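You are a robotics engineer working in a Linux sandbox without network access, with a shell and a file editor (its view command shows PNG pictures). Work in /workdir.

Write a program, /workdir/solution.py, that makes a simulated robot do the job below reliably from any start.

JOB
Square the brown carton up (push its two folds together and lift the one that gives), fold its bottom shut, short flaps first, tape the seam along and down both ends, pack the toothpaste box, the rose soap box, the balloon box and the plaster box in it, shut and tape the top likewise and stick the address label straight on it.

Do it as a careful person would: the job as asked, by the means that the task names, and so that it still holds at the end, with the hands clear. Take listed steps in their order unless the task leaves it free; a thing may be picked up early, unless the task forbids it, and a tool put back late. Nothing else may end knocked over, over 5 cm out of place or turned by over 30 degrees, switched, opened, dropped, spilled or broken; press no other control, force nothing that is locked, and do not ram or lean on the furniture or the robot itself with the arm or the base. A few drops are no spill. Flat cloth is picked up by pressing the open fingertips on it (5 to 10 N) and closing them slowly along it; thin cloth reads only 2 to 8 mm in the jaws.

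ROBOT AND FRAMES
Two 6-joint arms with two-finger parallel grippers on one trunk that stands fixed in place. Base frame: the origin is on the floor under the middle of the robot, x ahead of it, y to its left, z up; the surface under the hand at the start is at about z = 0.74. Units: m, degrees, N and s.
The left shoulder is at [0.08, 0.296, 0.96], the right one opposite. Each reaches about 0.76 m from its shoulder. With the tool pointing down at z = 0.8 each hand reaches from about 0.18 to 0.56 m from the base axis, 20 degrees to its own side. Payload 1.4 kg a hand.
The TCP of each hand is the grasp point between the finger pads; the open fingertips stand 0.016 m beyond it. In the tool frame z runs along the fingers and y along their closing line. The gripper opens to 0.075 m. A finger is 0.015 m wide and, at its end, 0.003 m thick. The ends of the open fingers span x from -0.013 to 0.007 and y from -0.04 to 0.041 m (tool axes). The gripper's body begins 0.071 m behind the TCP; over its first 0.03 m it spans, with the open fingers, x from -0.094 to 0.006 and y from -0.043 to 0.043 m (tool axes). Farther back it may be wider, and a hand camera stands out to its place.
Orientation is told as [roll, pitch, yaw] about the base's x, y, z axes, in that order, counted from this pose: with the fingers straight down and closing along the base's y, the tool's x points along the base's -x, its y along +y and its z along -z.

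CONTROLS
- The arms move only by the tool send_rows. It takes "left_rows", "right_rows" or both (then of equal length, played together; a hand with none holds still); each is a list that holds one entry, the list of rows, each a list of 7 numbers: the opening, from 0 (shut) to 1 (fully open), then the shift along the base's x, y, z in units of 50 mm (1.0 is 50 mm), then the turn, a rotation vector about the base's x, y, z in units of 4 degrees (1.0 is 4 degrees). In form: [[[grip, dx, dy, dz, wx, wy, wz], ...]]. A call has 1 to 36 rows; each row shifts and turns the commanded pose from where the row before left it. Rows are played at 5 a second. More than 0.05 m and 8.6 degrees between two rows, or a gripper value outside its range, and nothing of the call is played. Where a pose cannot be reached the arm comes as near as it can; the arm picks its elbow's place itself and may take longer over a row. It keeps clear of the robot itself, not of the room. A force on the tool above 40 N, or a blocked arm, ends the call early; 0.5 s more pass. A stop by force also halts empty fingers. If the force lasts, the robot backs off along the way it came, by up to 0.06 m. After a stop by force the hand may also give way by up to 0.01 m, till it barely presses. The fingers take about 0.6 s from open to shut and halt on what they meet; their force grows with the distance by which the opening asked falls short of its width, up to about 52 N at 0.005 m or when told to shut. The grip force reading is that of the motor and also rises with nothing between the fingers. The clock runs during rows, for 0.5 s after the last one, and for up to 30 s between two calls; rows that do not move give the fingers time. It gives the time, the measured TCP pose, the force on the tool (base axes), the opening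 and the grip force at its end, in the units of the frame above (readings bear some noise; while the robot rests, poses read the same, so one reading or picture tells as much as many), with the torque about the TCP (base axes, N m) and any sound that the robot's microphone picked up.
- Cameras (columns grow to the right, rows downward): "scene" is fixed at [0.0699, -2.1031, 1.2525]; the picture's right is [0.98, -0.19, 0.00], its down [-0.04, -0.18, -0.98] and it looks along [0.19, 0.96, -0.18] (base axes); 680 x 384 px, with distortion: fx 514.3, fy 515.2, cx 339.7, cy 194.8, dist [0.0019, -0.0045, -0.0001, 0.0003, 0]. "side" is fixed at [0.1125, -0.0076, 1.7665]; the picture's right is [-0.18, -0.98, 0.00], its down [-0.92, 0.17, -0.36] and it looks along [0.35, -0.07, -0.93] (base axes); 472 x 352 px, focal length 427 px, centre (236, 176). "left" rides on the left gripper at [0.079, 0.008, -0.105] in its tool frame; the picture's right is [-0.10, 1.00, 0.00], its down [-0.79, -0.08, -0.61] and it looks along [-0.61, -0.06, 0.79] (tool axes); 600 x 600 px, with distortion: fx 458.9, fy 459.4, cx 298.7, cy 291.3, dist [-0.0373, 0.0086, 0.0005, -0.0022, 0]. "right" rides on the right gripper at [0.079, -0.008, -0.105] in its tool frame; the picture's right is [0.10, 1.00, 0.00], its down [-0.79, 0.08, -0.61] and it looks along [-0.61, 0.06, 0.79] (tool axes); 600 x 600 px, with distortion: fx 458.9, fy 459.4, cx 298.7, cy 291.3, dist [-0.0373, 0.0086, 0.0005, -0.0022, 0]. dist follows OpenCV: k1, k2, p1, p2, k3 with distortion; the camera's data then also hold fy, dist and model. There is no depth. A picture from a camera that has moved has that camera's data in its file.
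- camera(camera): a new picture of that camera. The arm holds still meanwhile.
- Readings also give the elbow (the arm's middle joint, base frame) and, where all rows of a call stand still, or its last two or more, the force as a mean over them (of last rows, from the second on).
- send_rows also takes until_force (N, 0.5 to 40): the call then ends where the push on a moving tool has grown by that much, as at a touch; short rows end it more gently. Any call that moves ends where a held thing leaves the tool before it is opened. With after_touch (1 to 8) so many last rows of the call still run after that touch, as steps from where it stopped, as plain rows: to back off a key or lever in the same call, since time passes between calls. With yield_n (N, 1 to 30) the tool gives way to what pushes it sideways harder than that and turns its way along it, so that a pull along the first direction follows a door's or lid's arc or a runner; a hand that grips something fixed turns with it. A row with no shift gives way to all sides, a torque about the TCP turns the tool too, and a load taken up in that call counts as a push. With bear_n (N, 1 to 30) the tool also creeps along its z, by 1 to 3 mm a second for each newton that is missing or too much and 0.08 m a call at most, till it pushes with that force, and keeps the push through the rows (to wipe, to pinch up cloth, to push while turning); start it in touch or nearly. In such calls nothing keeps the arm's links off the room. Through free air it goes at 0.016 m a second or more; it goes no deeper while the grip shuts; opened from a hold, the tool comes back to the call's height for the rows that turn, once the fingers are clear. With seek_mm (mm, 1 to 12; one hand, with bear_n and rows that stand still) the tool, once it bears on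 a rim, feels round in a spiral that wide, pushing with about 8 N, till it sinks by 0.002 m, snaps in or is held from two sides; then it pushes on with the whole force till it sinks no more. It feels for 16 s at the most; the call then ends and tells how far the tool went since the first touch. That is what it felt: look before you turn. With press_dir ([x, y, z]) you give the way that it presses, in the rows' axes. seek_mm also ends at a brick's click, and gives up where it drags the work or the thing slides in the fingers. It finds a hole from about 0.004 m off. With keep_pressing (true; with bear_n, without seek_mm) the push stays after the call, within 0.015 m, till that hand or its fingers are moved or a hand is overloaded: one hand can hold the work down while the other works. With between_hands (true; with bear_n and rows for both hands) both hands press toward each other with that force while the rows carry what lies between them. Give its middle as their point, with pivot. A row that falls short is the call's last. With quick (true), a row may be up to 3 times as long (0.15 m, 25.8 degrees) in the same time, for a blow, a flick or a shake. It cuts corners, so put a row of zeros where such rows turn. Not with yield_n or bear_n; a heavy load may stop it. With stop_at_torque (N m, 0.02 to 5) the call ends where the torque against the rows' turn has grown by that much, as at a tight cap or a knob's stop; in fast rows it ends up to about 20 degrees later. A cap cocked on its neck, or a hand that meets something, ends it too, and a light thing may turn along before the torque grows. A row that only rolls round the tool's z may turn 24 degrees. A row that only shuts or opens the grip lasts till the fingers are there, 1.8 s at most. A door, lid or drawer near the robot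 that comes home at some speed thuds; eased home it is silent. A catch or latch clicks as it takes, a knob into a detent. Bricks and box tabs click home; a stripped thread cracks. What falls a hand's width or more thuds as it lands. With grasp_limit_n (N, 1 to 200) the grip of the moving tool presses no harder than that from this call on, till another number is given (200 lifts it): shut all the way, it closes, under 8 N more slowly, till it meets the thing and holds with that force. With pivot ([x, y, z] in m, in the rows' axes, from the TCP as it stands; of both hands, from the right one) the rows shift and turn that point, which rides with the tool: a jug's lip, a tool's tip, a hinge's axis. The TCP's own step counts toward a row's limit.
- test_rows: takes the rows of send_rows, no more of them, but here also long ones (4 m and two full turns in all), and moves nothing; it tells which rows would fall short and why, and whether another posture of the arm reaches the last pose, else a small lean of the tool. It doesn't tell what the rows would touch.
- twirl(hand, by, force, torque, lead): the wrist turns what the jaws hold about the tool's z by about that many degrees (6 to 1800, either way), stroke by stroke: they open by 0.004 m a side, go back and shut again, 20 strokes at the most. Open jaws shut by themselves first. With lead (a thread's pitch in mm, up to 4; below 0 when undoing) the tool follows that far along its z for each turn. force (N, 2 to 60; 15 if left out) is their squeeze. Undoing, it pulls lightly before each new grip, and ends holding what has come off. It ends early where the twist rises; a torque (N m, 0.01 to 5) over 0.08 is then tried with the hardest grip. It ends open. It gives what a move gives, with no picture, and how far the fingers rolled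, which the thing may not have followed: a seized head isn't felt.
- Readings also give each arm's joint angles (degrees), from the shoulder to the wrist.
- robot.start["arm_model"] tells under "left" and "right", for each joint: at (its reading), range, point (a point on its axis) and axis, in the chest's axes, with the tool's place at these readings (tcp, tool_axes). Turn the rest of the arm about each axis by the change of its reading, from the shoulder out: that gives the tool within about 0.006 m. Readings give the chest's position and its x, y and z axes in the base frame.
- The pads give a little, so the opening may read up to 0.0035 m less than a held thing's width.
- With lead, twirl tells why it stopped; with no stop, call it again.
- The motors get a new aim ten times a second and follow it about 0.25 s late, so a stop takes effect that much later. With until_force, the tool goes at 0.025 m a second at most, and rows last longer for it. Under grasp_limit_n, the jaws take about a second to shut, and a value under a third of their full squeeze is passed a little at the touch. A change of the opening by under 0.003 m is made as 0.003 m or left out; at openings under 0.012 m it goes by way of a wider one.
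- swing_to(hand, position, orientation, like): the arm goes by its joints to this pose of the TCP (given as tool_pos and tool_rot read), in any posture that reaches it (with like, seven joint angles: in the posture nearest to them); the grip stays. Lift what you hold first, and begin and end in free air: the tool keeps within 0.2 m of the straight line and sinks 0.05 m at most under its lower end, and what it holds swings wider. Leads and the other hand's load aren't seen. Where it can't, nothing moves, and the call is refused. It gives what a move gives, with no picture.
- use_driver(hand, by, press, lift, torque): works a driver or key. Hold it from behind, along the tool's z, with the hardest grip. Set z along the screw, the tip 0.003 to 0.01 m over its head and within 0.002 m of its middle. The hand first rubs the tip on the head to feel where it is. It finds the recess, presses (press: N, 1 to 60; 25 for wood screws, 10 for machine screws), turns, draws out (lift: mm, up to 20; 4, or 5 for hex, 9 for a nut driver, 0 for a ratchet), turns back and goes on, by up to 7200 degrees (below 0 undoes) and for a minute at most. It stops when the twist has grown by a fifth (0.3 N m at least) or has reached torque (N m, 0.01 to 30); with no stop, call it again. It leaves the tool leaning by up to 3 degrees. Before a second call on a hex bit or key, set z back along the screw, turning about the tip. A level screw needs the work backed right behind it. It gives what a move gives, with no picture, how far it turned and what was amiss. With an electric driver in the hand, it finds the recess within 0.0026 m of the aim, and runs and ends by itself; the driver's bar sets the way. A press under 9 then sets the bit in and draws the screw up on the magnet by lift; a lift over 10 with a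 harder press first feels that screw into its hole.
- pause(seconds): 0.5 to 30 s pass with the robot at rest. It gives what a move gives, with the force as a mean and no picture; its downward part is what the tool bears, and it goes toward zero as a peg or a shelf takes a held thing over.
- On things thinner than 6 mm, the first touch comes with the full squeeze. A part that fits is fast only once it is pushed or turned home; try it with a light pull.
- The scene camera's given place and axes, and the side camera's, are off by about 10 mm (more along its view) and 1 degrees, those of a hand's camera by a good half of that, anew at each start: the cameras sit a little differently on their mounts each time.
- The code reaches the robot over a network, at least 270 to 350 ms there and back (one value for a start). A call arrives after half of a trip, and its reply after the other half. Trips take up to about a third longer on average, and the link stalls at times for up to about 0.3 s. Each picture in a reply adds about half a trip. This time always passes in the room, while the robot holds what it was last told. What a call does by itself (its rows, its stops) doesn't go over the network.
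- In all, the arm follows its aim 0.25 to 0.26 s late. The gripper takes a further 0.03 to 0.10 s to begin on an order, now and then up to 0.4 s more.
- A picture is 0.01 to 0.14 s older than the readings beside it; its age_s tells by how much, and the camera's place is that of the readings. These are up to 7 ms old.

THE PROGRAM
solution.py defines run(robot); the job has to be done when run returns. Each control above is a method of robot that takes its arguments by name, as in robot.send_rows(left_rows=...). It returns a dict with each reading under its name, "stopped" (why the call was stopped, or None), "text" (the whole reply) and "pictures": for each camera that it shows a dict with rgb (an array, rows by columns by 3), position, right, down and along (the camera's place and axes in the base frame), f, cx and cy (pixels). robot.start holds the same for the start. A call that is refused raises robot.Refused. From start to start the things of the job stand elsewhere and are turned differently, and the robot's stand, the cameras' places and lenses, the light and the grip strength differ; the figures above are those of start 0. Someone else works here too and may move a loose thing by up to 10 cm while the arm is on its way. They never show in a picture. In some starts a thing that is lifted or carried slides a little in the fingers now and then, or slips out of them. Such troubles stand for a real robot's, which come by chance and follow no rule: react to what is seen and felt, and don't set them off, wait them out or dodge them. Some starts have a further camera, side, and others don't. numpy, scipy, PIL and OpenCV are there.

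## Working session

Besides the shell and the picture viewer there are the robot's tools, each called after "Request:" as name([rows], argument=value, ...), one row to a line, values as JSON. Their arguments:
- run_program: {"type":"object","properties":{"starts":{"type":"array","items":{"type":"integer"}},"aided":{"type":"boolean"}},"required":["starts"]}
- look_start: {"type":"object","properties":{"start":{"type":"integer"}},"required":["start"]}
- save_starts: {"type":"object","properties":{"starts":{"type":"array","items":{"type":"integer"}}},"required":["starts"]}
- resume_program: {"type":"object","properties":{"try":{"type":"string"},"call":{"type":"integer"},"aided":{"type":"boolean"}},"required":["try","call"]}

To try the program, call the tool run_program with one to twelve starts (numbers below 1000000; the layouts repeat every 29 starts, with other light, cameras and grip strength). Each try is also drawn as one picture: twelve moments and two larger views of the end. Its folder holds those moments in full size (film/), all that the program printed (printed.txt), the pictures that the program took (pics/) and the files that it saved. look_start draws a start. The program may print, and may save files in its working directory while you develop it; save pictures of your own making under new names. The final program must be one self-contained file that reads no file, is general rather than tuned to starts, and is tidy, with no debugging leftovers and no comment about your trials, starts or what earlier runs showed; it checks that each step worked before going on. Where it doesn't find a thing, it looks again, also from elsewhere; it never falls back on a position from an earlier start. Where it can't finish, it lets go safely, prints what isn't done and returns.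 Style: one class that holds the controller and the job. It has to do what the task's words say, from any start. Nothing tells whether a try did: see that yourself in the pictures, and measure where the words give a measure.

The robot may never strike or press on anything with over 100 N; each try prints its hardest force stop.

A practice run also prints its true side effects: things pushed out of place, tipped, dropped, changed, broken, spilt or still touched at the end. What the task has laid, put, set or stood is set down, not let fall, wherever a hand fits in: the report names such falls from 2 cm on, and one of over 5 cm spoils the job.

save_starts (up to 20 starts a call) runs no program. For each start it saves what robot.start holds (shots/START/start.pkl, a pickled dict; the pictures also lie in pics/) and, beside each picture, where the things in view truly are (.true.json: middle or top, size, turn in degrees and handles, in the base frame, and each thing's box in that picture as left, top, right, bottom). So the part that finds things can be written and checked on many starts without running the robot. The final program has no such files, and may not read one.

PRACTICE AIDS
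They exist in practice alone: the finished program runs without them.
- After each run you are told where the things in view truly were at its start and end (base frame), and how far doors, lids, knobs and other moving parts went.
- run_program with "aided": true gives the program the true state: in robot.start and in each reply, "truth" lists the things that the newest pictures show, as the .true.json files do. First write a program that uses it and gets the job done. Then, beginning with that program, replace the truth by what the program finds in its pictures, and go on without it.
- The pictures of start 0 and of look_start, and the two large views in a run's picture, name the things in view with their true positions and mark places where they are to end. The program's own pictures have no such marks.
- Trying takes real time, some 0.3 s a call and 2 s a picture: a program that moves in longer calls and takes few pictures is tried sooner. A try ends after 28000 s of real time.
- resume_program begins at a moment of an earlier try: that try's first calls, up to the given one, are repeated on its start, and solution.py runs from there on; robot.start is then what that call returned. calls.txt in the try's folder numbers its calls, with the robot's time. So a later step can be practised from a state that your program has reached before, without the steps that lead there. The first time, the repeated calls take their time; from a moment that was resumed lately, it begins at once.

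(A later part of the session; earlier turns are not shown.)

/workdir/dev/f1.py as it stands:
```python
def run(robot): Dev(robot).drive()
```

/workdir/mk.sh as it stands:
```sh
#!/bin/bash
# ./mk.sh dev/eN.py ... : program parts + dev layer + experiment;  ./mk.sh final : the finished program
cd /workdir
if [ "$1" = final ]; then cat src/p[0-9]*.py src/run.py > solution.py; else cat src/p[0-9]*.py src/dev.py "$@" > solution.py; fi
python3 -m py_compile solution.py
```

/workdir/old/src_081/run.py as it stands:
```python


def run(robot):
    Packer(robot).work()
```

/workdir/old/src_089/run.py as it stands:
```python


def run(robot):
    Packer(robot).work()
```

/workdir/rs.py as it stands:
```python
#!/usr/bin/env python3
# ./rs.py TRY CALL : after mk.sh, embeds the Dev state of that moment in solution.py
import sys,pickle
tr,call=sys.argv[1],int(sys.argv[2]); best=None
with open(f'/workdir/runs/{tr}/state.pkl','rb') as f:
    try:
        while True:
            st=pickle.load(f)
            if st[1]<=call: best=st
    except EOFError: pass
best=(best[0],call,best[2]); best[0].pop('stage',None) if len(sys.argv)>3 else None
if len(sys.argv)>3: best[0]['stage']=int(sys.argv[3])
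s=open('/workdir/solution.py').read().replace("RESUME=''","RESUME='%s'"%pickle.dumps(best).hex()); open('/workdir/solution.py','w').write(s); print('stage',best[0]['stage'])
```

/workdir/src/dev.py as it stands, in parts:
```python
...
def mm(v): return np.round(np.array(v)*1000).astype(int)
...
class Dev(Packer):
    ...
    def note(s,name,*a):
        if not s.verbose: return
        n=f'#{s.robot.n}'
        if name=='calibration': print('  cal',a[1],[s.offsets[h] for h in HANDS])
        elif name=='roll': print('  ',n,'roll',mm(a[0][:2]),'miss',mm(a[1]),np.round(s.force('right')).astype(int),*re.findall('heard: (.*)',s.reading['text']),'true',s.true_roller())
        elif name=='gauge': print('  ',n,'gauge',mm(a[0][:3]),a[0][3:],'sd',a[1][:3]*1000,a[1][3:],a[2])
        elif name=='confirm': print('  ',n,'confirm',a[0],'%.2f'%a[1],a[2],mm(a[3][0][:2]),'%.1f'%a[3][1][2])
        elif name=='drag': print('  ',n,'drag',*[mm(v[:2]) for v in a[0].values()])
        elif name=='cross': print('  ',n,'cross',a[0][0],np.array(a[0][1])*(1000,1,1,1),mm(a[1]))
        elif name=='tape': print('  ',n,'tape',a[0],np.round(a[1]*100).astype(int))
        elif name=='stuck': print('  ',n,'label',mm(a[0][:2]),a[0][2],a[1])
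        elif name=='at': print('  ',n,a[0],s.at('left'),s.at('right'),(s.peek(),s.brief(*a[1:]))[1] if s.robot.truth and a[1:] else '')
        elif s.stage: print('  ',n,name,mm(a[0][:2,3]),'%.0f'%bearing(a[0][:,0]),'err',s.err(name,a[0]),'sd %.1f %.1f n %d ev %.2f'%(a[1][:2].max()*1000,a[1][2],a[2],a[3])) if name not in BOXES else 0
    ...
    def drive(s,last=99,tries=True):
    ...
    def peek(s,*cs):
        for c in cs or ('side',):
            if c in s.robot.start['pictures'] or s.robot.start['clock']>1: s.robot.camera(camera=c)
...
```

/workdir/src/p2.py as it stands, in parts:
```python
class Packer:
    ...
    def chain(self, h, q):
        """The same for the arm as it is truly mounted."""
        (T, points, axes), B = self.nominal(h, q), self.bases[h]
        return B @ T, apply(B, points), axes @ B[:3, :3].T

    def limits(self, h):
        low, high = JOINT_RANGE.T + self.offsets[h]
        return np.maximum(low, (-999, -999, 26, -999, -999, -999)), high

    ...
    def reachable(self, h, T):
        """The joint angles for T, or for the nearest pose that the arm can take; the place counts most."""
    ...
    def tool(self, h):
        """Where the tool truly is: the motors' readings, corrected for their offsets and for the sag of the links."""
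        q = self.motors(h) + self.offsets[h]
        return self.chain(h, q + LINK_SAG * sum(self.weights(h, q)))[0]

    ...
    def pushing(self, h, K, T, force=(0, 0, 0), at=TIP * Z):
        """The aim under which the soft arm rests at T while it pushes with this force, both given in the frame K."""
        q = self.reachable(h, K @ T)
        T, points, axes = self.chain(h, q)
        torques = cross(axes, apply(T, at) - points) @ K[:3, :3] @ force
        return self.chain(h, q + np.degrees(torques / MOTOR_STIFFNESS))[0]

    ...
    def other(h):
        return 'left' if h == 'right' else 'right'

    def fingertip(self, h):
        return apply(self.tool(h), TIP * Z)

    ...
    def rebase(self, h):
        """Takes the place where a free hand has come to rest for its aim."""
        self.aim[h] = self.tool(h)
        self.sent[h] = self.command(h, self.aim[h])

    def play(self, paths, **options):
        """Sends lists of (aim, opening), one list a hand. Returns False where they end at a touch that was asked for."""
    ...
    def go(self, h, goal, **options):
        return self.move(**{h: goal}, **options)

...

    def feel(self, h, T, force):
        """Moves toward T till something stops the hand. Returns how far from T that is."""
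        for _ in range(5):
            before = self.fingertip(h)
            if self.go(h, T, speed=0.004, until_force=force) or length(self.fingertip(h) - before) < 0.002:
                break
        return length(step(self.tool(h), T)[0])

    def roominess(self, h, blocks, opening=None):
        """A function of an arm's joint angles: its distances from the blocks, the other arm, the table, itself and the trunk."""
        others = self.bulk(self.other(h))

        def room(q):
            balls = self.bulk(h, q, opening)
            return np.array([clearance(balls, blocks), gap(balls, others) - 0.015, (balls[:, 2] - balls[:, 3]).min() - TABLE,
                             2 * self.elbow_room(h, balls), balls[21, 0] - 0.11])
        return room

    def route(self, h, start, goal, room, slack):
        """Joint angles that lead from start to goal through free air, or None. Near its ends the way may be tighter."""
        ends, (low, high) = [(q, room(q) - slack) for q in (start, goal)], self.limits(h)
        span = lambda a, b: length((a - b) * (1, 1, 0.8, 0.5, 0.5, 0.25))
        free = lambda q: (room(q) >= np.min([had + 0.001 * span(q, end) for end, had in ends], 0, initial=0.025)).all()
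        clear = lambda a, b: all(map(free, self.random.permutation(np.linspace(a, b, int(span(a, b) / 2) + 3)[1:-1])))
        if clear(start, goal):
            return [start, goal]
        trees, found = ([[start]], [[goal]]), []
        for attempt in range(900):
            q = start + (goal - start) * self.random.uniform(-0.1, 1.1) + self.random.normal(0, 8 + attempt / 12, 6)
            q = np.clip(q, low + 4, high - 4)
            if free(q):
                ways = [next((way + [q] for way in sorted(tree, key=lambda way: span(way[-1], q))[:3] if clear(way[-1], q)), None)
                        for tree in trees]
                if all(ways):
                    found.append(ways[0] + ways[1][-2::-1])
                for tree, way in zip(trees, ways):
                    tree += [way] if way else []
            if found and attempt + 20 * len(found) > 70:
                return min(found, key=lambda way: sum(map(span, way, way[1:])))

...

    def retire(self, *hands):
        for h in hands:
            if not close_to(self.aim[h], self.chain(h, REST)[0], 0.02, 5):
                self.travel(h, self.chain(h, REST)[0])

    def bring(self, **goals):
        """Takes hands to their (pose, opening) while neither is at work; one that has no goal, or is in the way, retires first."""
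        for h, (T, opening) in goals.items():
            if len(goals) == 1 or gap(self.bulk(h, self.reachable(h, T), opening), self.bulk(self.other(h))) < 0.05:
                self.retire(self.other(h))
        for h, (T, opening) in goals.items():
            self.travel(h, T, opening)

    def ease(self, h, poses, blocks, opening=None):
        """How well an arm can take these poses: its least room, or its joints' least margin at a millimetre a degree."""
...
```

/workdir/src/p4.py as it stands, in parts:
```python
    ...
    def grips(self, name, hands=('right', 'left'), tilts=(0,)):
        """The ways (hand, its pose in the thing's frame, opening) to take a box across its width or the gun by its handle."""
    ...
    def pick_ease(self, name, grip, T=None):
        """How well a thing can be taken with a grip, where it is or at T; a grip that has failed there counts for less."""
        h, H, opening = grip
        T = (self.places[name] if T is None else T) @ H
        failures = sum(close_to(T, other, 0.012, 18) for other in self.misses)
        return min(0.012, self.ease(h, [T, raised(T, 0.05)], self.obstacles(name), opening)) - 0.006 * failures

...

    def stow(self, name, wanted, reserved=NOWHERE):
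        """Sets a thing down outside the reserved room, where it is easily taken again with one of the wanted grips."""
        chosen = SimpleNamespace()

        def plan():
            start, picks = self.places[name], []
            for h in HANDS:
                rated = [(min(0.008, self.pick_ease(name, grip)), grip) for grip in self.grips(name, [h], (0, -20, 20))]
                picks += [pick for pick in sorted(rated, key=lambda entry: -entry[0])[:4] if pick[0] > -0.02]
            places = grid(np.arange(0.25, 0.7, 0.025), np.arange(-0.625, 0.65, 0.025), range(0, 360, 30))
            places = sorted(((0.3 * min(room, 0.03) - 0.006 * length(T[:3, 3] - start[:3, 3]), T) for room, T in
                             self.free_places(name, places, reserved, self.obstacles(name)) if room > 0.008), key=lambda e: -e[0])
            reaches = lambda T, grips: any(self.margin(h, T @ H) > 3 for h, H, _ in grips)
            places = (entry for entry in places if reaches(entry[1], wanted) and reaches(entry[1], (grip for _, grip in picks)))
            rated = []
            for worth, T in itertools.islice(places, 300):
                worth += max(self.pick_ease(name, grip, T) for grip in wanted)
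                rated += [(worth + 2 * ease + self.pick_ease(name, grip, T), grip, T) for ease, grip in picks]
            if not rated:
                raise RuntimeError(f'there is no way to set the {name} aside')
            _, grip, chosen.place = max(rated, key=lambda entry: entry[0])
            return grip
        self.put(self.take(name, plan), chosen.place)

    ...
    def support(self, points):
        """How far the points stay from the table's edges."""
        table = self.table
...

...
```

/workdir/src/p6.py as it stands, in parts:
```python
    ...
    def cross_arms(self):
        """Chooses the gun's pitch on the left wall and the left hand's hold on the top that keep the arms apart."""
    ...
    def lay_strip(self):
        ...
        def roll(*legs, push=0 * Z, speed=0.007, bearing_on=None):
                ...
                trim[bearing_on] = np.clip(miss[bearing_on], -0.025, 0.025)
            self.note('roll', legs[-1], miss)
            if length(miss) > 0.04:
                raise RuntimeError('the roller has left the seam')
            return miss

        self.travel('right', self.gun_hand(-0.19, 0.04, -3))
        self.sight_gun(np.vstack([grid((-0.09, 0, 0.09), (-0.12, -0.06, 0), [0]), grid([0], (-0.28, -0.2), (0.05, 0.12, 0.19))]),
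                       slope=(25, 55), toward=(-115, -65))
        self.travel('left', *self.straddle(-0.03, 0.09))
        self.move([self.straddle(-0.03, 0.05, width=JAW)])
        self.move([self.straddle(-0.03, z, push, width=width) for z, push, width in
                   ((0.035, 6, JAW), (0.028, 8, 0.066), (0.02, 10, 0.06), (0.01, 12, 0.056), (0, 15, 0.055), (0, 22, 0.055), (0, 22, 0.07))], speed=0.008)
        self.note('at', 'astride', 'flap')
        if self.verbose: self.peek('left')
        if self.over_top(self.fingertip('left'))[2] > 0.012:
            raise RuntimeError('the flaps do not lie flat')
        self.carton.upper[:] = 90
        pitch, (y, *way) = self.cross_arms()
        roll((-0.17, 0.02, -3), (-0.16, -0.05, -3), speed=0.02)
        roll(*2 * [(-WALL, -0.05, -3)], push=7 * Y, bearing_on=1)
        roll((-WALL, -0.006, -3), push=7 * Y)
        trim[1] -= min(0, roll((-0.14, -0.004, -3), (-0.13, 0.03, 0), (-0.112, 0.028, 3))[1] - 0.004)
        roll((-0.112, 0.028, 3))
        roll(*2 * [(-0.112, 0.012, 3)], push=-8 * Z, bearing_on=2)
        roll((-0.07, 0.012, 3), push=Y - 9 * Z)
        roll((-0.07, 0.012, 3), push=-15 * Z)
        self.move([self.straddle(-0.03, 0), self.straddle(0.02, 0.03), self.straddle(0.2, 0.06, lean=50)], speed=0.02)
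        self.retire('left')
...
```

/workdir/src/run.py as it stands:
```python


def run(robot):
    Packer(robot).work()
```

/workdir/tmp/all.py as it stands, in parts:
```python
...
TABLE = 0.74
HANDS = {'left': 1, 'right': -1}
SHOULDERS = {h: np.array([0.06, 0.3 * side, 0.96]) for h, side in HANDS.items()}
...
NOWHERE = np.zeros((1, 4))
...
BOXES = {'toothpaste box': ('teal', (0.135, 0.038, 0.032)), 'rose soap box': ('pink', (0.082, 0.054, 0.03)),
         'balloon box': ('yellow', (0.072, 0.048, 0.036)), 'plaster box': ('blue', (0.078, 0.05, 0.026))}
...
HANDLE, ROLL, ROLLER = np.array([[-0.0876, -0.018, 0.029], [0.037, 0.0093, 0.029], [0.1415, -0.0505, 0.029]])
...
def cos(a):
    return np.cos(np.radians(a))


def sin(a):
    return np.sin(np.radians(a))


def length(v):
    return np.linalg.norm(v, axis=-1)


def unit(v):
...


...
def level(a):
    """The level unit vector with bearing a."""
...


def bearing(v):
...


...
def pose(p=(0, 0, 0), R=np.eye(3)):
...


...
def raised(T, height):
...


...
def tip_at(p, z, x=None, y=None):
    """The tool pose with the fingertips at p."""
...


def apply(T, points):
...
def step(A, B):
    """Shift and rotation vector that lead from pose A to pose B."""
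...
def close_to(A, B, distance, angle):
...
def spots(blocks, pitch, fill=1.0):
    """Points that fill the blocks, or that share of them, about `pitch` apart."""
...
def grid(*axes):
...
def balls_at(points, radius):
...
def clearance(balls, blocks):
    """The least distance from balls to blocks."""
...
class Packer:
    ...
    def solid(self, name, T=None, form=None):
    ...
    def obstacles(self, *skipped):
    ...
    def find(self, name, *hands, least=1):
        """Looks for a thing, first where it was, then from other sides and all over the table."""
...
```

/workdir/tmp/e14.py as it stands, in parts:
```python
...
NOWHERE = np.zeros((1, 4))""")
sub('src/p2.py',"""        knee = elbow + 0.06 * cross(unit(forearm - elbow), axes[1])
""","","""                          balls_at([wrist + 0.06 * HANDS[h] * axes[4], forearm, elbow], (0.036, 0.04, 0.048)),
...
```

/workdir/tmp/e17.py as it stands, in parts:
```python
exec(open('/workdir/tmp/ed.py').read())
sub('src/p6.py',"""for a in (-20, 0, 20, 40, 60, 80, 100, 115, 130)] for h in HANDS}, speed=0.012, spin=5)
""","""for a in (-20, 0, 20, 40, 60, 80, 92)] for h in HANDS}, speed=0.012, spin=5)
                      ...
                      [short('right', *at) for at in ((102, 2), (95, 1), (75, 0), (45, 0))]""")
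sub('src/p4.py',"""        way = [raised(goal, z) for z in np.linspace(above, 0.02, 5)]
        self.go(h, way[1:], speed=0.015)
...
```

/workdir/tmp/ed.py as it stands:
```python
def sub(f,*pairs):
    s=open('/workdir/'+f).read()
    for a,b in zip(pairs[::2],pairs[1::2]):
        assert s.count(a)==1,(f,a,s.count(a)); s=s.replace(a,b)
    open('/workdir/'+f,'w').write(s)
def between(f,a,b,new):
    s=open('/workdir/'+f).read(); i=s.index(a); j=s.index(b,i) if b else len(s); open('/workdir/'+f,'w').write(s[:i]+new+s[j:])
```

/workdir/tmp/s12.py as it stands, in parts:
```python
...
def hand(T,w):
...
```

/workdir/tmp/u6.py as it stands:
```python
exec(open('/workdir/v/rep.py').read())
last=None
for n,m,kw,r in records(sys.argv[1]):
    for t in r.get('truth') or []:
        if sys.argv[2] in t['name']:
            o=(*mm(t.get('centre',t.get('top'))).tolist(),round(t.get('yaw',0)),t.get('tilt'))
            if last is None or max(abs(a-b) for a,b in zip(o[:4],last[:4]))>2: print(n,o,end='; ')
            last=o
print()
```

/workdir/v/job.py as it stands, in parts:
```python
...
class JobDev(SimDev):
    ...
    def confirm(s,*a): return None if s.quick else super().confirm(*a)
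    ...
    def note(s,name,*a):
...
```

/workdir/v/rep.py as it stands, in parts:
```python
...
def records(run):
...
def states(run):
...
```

```bash
cd /workdir && cp -r src old/src_090 && python3 - <<'E'
exec(open('tmp/ed.py').read())
between('src/p2.py','    def route(self','    def retire(self','''    def peril(self, h, q):
        """How likely what a hand holds at joint angles q is to end off the table or out of reach, should it slip."""
        middle = apply(self.chain(h, q)[0] @ self.held[h].pose, (0.02, 0, 0.02))
        inside = min(self.support(middle[None]), 0.7 - length((middle - SHOULDERS[h])[:2]))
        return 0.5 - 0.5 * np.tanh(inside / (0.03 + 0.3 * (middle[2] - TABLE)))

    def route(self, h, start, goal, room, slack):
        """Joint angles that lead from start to goal through free air, or None.

        Near its ends the way may be tighter. A load is kept low and over the table.
        """
        ends, (low, high) = [(q, room(q) - slack) for q in (start, goal)], self.limits(h)
        span = lambda a, b: length((a - b) * (1, 1, 0.8, 0.5, 0.5, 0.25))
        free = lambda q: (room(q) >= np.min([had + 0.001 * span(q, end) for end, had in ends], 0, initial=0.025)).all()
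        clear = lambda a, b: all(map(free, self.random.permutation(np.linspace(a, b, int(span(a, b) / 2) + 3)[1:-1])))
        near = lambda q, spread: np.clip(q + self.random.normal(0, spread, 6), low + 4, high - 4)
        toll = lambda a, b: 1 + 2 * sum(self.peril(h, q) for q in np.linspace(a, b, 9)[1::2] if self.held[h])
        cost = lambda way: sum(5 + span(a, b) * toll(a, b) for a, b in zip(way, way[1:]))
        trees, found = ([[start]], [[goal]]), [[start, goal]] * clear(start, goal)
        for attempt in range(0 if found else 900):
            if free(q := near(start + (goal - start) * self.random.uniform(-0.1, 1.1), 8 + attempt / 12)):
                ways = [next((way + [q] for way in sorted(tree, key=lambda way: span(way[-1], q))[:3] if clear(way[-1], q)), None)
                        for tree in trees]
                if all(ways):
                    found.append(ways[0] + ways[1][-2::-1])
                for tree, way in zip(trees, ways):
                    tree += [way] if way else []
            if found and attempt + 20 * len(found) > 70:
                break
        way = min(found, key=cost, default=None)
        for spread in np.linspace(14, 3, 150) if way and self.held[h] else ():
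            i, j = np.sort(self.random.choice(len(way), 2, replace=False))
            q = near(np.mean(way[i + 1:j] or way[i:j + 1], 0), spread)
            if cost([way[i], q, way[j]]) < cost(way[i:j + 1]) and free(q) and clear(way[i], q) and clear(q, way[j]):
                way[i + 1:j] = [q]
        return way

    def travel(self, h, T, opening=None, blocks=None):
        """Takes a hand to a pose round whatever is in its way."""
        opening = self.opening[h] if opening is None else opening
        blocks = self.obstacles() if blocks is None else blocks
        start, goal = self.reachable(h, self.aim[h]), self.reachable(h, T)
        room = self.roominess(h, blocks, max(opening, self.opening[h]))
        way = self.route(h, start, goal, room, 0.002) or self.route(h, start, goal, room, 0.014)
        if way is None:
            raise RuntimeError(f'no free way for the {h} hand')
        path, pace = [], 0.7 if self.held[h] else 1
        for a, b in zip(way, way[1:]):
            poses = [self.chain(h, q)[0] for q in np.linspace(a, b, 11)]
            n = max(length(d) / limit for A, B in zip(poses, poses[1:]) for d, limit in zip(step(A, B), (0.0044, 0.8)))
            path += [(self.chain(h, q)[0], opening) for q in [*np.linspace(a, b, int(n / pace) + 2)[1:], b]]
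        self.play({h: path})
        # After a stop it is not told just where the robot's own aim has come to lie; that shows only in free air.
        if not close_to(self.tool(h), self.aim[h], 0.008, 1.6):
            self.note('resync', h, step(self.tool(h), self.aim[h]))
            self.rebase(h)
            self.go(h, path[-1])

''')
sub('src/p6.py','''        if self.verbose: self.peek('left')
''','','''                       slope=(25, 55), toward=(-115, -65))
''','''                       slope=(25, 55), toward=(-115, -65))
        roll((-0.17, 0.02, -3), (-0.16, -0.05, -3), speed=0.02)
''','''        pitch, (y, *way) = self.cross_arms()
        roll((-0.17, 0.02, -3), (-0.16, -0.05, -3), speed=0.02)
''','''        pitch, (y, *way) = self.cross_arms()
''')
sub('src/p4.py','''    def stow(self, name, wanted, reserved=NOWHERE):
        """Sets a thing down outside the reserved room, where it is easily taken again with one of the wanted grips."""
        chosen = SimpleNamespace()
''','''    def pull_in(self, name):
        """Draws a thing that lies too far off for any grip nearer, with a shut hand that presses on it."""
        top = apply(self.places[name], self.forms[name][2] * Z if name in BOXES else ROLL + 0.026 * Z)
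        h = min(HANDS, key=lambda h: length(top - SHOULDERS[h]))
        out, blocks = unit((top - SHOULDERS[h]) * (1, 1, 0)), self.obstacles(name)
        if (top - SHOULDERS[h]) @ out < 0.5 or max(self.pick_ease(name, grip) for grip in self.grips(name)) > -0.004:
            return
        T = max((tip_at(top, sin(lean) * out - cos(lean) * Z, x=level(bearing(out) + roll)) for lean, roll in grid(range(20, 66, 9), (180, 90, -90))),
                key=lambda T: min(0.004, self.ease(h, [T], blocks, 0)))
        shape, others = self.solid(name), balls_at(spots(blocks[2:], 0.03), 0)
        shift = max((-0.11 * level(bearing(out) + turned) for turned in (0, 25, -25, 50, -50)),
                    key=lambda shift: min(0.02, clearance(others, pose(shift) @ shape), self.support((top + shift)[None]) - 0.08))
        press = (5 if name in BOXES else 14) * -Z
        self.bring(**{h: (raised(T, 0.05), 0)})
        self.confirm(name, h)
        self.feel(h, raised(T, -0.005), 4)
        self.go(h, [self.pushing(h, np.eye(4), pose(k * shift) @ T, press) for k in (0, 0.5, 1)], speed=0.008)
        self.go(h, raised(pose(shift) @ T, 0.07))
        self.places[name] = pose(0.7 * shift) @ self.places[name]
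        self.find(name, h, self.other(h))
        self.note('at', 'pulled', name)

    def stow(self, name, wanted, reserved=NOWHERE):
        """Sets a thing down outside the reserved room, where it is easily taken again with one of the wanted grips."""
        chosen = SimpleNamespace()
        for _ in range(2):
            self.pull_in(name)
''')
sub('src/dev.py',"        elif name=='drag':","        elif name=='resync': print('  ',n,'resync',a[0],mm(a[1][0]),a[1][1])\n        elif name=='drag':")
E
./mk.sh dev/f1.py; cat v/job.py | head -40
```

```text
# whole job offline on the program's own beliefs: prints reach and clearance troubles per step
exec(open('/workdir/v/sim.py').read().split("if __name__")[0])
class JobSim(Sim):
    plain=True
    def watch(s):
        c=s.c
        if not s.belief: return
        B={h:c.bulk(h,s.true(h)) for h in HANDS}; A={h:c.body(h,s.true(h),s.w[h]) for h in HANDS}
        def rec(k,v):
            if v<s.worst.get(k,(1,))[0]: s.worst[k]=(v,s.where())
        rec('arms',gap(A['left'],A['right'])-.008); rec('loads',gap(B['left'],B['right']))
        for h in HANDS:
            rec(h[0]+'-self',c.elbow_room(h,A[h]))
            rec(h[0]+'-furn',clearance(B[h],np.array(c.furniture)))
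            rec(h[0]+'-table',(A[h][4:,2]-A[h][4:,3]).min()-TABLE)
            for n in c.places:
                if n=='carton' or n==c.busy: continue
                rec(h[0]+'-'+n[:5],clearance(B[h],c.solid(n)))
            if 'carton' in c.places and c.carton.shear<80 and c.what[:4] not in ('squa','stan','turn','fold'): rec(h[0]+'-carton',clearance(A[h][6:],c.solid('carton'))+.002)
    def where(s):
        f=sys._getframe(); o=[]
        while f:
            if f.f_code.co_name not in ('where','watch','rec','send_rows','play','move','go','<module>','job','<lambda>','<dictcomp>','<listcomp>','pushing','bring','<genexpr>'): o.append(f'{f.f_code.co_name}:{f.f_lineno}')
            f=f.f_back
        return '<'.join(o[:2])
    def extra(s):
        c=s.c; o=[]
        for h,held in c.held.items():
            if held: T=Packer.chain(c,h,s.true(h))[0]@held.pose; o+=[('white',[block(T,LABEL)])] if held.name=='label' else c.parts(held.name,T)
        return o
DRIFT=0
class JobDev(SimDev):
    busy=None; what=''; quick=True
    def grip(s,h,width,force): s.play({h:[(s.aim[h],width/JAW)]}); return True
    def holds(s,h): return s.held[h] is not None
    def feel(s,h,T,force):
        T=raised(T,max(0,TABLE+.001-apply(T,TIP*Z)[2])); s.go(h,T,speed=.01); return 0
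    def take(s,name,*a): s.busy=name; return super().take(name,*a)
    def put(s,h,*a):
        s.busy=s.held[h].name; super().put(h,*a); s.busy=None
```

```bash
cd /workdir && cat > tmp/w5.py <<'E'
exec(open('/workdir/v/rep.py').read())
import sys,time
for a in sys.argv[1:]:
    run,n=a.split(':'); n=int(n); R=records(run); S=states(run)
    st=[x for x in S if x[1]<n][-1][0]; nx=[x for x in S if x[1]>=n][0][0]
    c=Packer.__new__(Packer); c.__dict__.update(st); c.reading=[r for m,k,kw,r in R if m<n and 'left_force' in r][-1]
    h=[h for h in HANDS if c.held[h]][0]
    def play(paths):
        tr=[apply(T@c.held[h].pose,ROLL) for T,_ in paths[h]]
        print(a,len(tr),'%.1fs'%(time.time()-t0),*[f"({p[0]*100:.0f},{p[1]*100:.0f},{p[2]*100:.0f})" for p in tr[::5]+tr[-1:]]); raise KeyError
    c.play=play; t0=time.time()
    try: c.travel(h,nx['aim'][h])
    except KeyError: pass
E
python3 tmp/w5.py 090_start39:{181,239,562,630} 090_start17:{265,578,521} 090_start11:188 | cut -c1-200
```

```text
090_start39:181 31 0.4s (39,-46,83) (40,-44,86) (41,-42,88) (42,-41,91) (45,-40,95) (47,-38,101) (48,-36,107) (48,-36,107)
090_start39:239 47 2.9s (46,9,114) (51,-2,112) (53,-14,110) (52,-25,109) (48,-35,108) (48,-37,99) (45,-39,88) (43,-41,85) (41,-44,83) (38,-47,83) (38,-47,83)
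090_start39:562 52 1.1s (46,9,106) (48,-4,108) (51,-12,107) (56,-21,102) (57,-30,97) (54,-37,92) (49,-42,88) (46,-43,87) (43,-44,85) (40,-45,84) (38,-47,83) (38,-47,83)
090_start39:630 14 0.6s (41,-47,83) (51,-43,83) (57,-32,81) (58,-28,83)
090_start17:265 54 2.4s (47,9,114) (50,-3,115) (50,-15,116) (50,-23,115) (52,-30,108) (51,-36,101) (49,-40,95) (45,-43,89) (41,-44,86) (38,-44,84) (35,-45,83) (34,-45,83)
090_start17:578 51 1.5s (45,10,106) (52,-1,105) (55,-10,104) (60,-19,100) (62,-27,96) (60,-33,93) (55,-39,88) (48,-43,85) (42,-44,83) (37,-45,82) (34,-45,83) (34,-45,83)
090_start17:521 30 0.2s (34,-44,83) (36,-42,84) (38,-40,86) (40,-39,87) (43,-38,90) (45,-37,95) (47,-36,99)
090_start11:188 32 0.9s (43,-46,83) (44,-43,83) (44,-41,83) (45,-41,84) (47,-40,90) (48,-38,99) (47,-36,109) (47,-36,109)
```

```bash
cd /workdir && cat > dev/f8.py <<'E'
def run(robot): Dev(robot).drive(last=5)
E
./mk.sh dev/f8.py && ./rs.py 090_start16 278 5 && grep -n "^27[5-9]\|^280" runs/090_start16/calls.txt
```

```text
stage 5
275:275 654.3 s send_rows
276:276 654.6 s camera
277:277 660.6 s send_rows
278:278 661.0 s camera
279:279 664.4 s send_rows
280:280 664.7 s camera
```

Request:
resume_program(try="090_start16", call=278, aided=true)

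```text
start 16: the program ran to its end; ended at 781 s after 58 calls; force stops 0; side effects: none; picture: runs/091_start16/film.png
truly, at the start (base frame, m): brown carton middle [0.462, -0.055, 0.742], turned -78.0 degrees; toothpaste box middle [0.29, 0.231, 0.756], turned -101.0 degrees; brown carton inside top [0.419, -0.064, 0.828], turned -78.0 degrees; rose soap box middle [0.281, 0.093, 0.755], turned -126.0 degrees; balloon box middle [0.396, 0.215, 0.758], turned 3.0 degrees; plaster box middle [0.312, -0.293, 0.753], turned -99.0 degrees; address label middle [0.498, 0.211, 0.815], turned -77.0 degrees; brown carton left bottom flap middle [0.367, -0.039, 0.749], turned to 0.0 degrees (shut 90.0, open 0.0); brown carton front bottom flap middle [0.371, -0.074, 0.742], turned to 0.0 degrees (shut 90.0, open 0.0); label feeder middle [0.524, 0.217, 0.777], turned -77.0 degrees; brown carton left wall middle [0.455, -0.021, 0.749], turned to 2.0 degrees (shut 90.0, open 0.0); brown carton back bottom flap middle [0.405, -0.24, 0.752], turned to 0.0 degrees (shut 90.0, open 0.0); brown carton right bottom flap middle [0.415, -0.274, 0.745], turned to -0.0 degrees (shut 90.0, open 0.0); brown carton back wall middle [0.496, -0.222, 0.752], turned to 178.0 degrees (shut 90.0, open 0.0); brown carton left top flap middle [0.544, -0.003, 0.749], turned to 0.0 degrees (shut 90.0, open 0.0); brown carton right wall middle [0.504, -0.256, 0.745], turned to 2.0 degrees (shut 90.0, open 0.0)
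truly, at the end (base frame, m): brown carton middle [0.375, -0.117, 0.876], turned -87.0 degrees; toothpaste box middle [0.29, 0.231, 0.756], turned -101.0 degrees; brown carton inside top [0.461, -0.112, 0.921], turned -87.0 degrees; rose soap box middle [0.284, 0.373, 0.755], turned -179.0 degrees; balloon box middle [0.433, 0.35, 0.758], turned 30.0 degrees; plaster box middle [0.283, -0.425, 0.753], turned 30.0 degrees; address label middle [0.498, 0.211, 0.815], turned -77.0 degrees; brown carton left bottom flap middle [0.457, -0.034, 0.923], turned to 90.0 degrees (shut 90.0, open 0.0); brown carton right bottom flap middle [0.466, -0.191, 0.923], turned to 90.0 degrees (shut 90.0, open 0.0); brown carton left wall middle [0.454, 0.009, 0.876], turned to 89.8 degrees (shut 90.0, open 0.0); brown carton right wall middle [0.469, -0.234, 0.876], turned to 89.8 degrees (shut 90.0, open 0.0); brown carton front bottom flap middle [0.418, -0.115, 0.927], turned to 90.3 degrees (shut 90.0, open 0.0); brown carton back bottom flap middle [0.505, -0.11, 0.927], turned to 90.3 degrees (shut 90.0, open 0.0); brown carton left top flap middle [0.454, 0.009, 0.787], turned to -0.0 degrees (shut 90.0, open 0.0); brown carton right top flap middle [0.469, -0.234, 0.787], turned to -0.0 degrees (shut 90.0, open 0.0); brown carton back wall middle [0.548, -0.107, 0.876], turned to 90.2 degrees (shut 90.0, open 0.0)
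truly, parts that move: brown carton left bottom flap turns from 90 (shut) to 0 (open) degrees: 0 at the start, 0 to 129.2 on the way, 90 at the end; brown carton front bottom flap turns from 90 (shut) to 0 (open) degrees: 0 at the start, -0.5 to 90.3 on the way, 90.3 at the end; brown carton left wall turns from 90 (shut) to 0 (open) degrees: 2 at the start, 2 to 135 on the way, 89.8 at the end; brown carton back bottom flap turns from 90 (shut) to 0 (open) degrees: 0 at the start, -7 to 90.3 on the way, 90.3 at the end; brown carton right bottom flap turns from 90 (shut) to 0 (open) degrees: -0 at the start, -0.1 to 130.5 on the way, 90 at the end; brown carton back wall turns from 90 (shut) to 0 (open) degrees: 178 at the start, 45 to 178 on the way, 90.2 at the end; brown carton left top flap turns from 90 (shut) to 0 (open) degrees: 0 at the start, 0 to 0 on the way, -0 at the end; brown carton right wall turns from 90 (shut) to 0 (open) degrees: 2 at the start, 2 to 135 on the way, 89.8 at the end
done
```

```bash
cd /workdir && grep -v "carton \[" runs/091_start16/log.txt | cut -c1-170; python3 tmp/u6.py 091_start16 "blue tape gun" | tr ';' '\n' | tr '\n' ' '; python3 tmp/rd.py 091_start16 283 292 | cut -d' ' -f1-4,16- | cut -c1-200
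```

```text
== 5 tape the bottom #278 t661
   #282 tape gun [ 615 -591] 100 err [-7  1]-0.4 sd 0.4 0.3 n 217 ev 0.92
   #282 tape gun [ 612 -593] 123 err [-10  -1]23.1 sd 0.6 0.6 n 101 ev 0.64
   #284 tape gun [ 613 -590] 100 err [-9  2]-0.4 sd 0.3 0.2 n 66 ev 0.99
   #284 confirm tape gun 1.00 64.85881113594048 [-2  1] -0.1
   #291 tape gun [ 542 -552] 102 err [-9  0]-0.4 sd 0.4 0.2 n 146 ev 0.87
   #291 pulled l tip[ 339  426 1044] F[ 0 -1  1] w53 r tip[ 461 -416  985] F[0 0 0] w75 tape:[ 551 -552  769]y102t0
   #294 tape gun [ 540 -554] 102 err [-11  -2]-0.4 sd 0.3 0.2 n 90 ev 0.87
   #294 confirm tape gun 0.86 67.99660650848648 [-2 -1] 0.0
   #300 tape gun [ 455 -513] 102 err [-7 -2]-0.0 sd 0.5 0.2 n 135 ev 0.90
   #300 pulled l tip[ 339  426 1044] F[0 0 0] w53 r tip[ 356 -347  953] F[1 0 0] w75 tape:[ 462 -511  769]y102t0
   #303 tape gun [ 453 -511] 102 err [-9  0]-0.3 sd 0.4 0.3 n 25 ev 1.00
   #303 confirm tape gun 0.97 25.0 [-1  2] -0.3
   #314 tape gun [ 452 -522] 61 err [-9  1]0.0 sd 0.3 0.2 n 161 ev 0.99
   #316 tape gun [ 453 -521] 61 err [-8  2]0.3 sd 0.7 0.2 n 62 ev 0.95
   #316 confirm tape gun 0.95 56.37141731420395 [0 1] 0.3
   #328 tape gun [ 342 -540] 40 err [-8  0]0.2 sd 0.4 0.2 n 118 ev 0.95
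     form 1 [90 90 90 90] bbf:90 fbf:90 lbf:90 ltf:-0 rbf:90 rtf:-0 rw:90
   #334 tape left [108 111 117 117 129 133  96  86  86]
   #336 tape right [107 112 117 122 125 125 132 138 138]
done
281 (622, -592, 769, 100, 0)  288 (551, -556, 772, 100, 9)  289 (551, -552, 769, 102, 0)  297 (470, -515, 769, 102, 0)  298 (462, -511, 769, 102, 0)  307 (462, -511, 826, 102, 0)  308 (461, -523, 828, 61, 0)  309 (461, -523, 806, 61, 0)  310 (461, -523, 769, 61, 0)  320 (462, -522, 829, 61, 1)  321 (350, -541, 830, 40, 0)  322 (350, -541, 807, 40, 1)  323 (350, -540, 769, 40, 0)   283 send_rows {'right_rows': 19} F[1 0 0] w53 r [ 603 -556  867] [  21.2    0.4 -115.3] F[-2  2  1] w0 
285 send_rows {'right_rows': 14,  31.1] F[ 1 -1  0] w53 r [ 603 -556  860] [  20.8    0.4 -115.3] F[0 0 0] w0 stopped in row 3 (right hand):
286 send_rows {'right_rows': 13,  31.1] F[ 0 -1  0] w53 r [ 604 -556  862] [  21.1    0.4 -115.3] F[-1  1  0] w0 stopped in row 2 (right hand):
287 send_rows {'right_rows': 13,  31.1] F[ 0  0 -1] w53 r [ 604 -556  861] [  21.2    0.4 -115.3] F[0 0 0] w0 stopped in row 2 (right hand):
288 send_rows {'right_rows': 24} F[1 1 0] w53 r [ 505 -517  808] [  21.1   -0.9 -116.4] F[ 4 -2  8] w0 
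289 send_rows {'right_rows': 4} F[-1  0  0] w53 r [ 502 -511  880] [  20.3    0.4 -115.6] F[ 0  0 -2] w0 
290 send_rows {'right_rows': 5} F[ 0 -1  1] w53 r [ 466 -416 1003] [ 16.8  -5.9 -89.8] F[0 0 0] w75 
```

```bash
cd /workdir && python3 - <<'E'
exec(open('tmp/ed.py').read())
between('src/p2.py','    def feel(self','    def roominess','''    def feel(self, h, T, force):
        """Moves toward T till more than the joints' friction stops the hand. Returns how far from T that is."""
        for limit in range(force, force + 6):
            before = self.fingertip(h)
            if self.go(h, T, speed=0.004, until_force=limit) or limit > 6 and length(self.fingertip(h) - before) < 0.002:
                break
        return length(step(self.tool(h), T)[0])

''')
sub('src/p4.py','''        self.feel(h, raised(T, -0.005), 4)
        self.go(h, [self.pushing''','''        self.feel(h, raised(T, -0.008), 5)
        T = self.tool(h)
        self.go(h, [self.pushing''')
E
./mk.sh dev/f1.py
```

```text
(no output)
```

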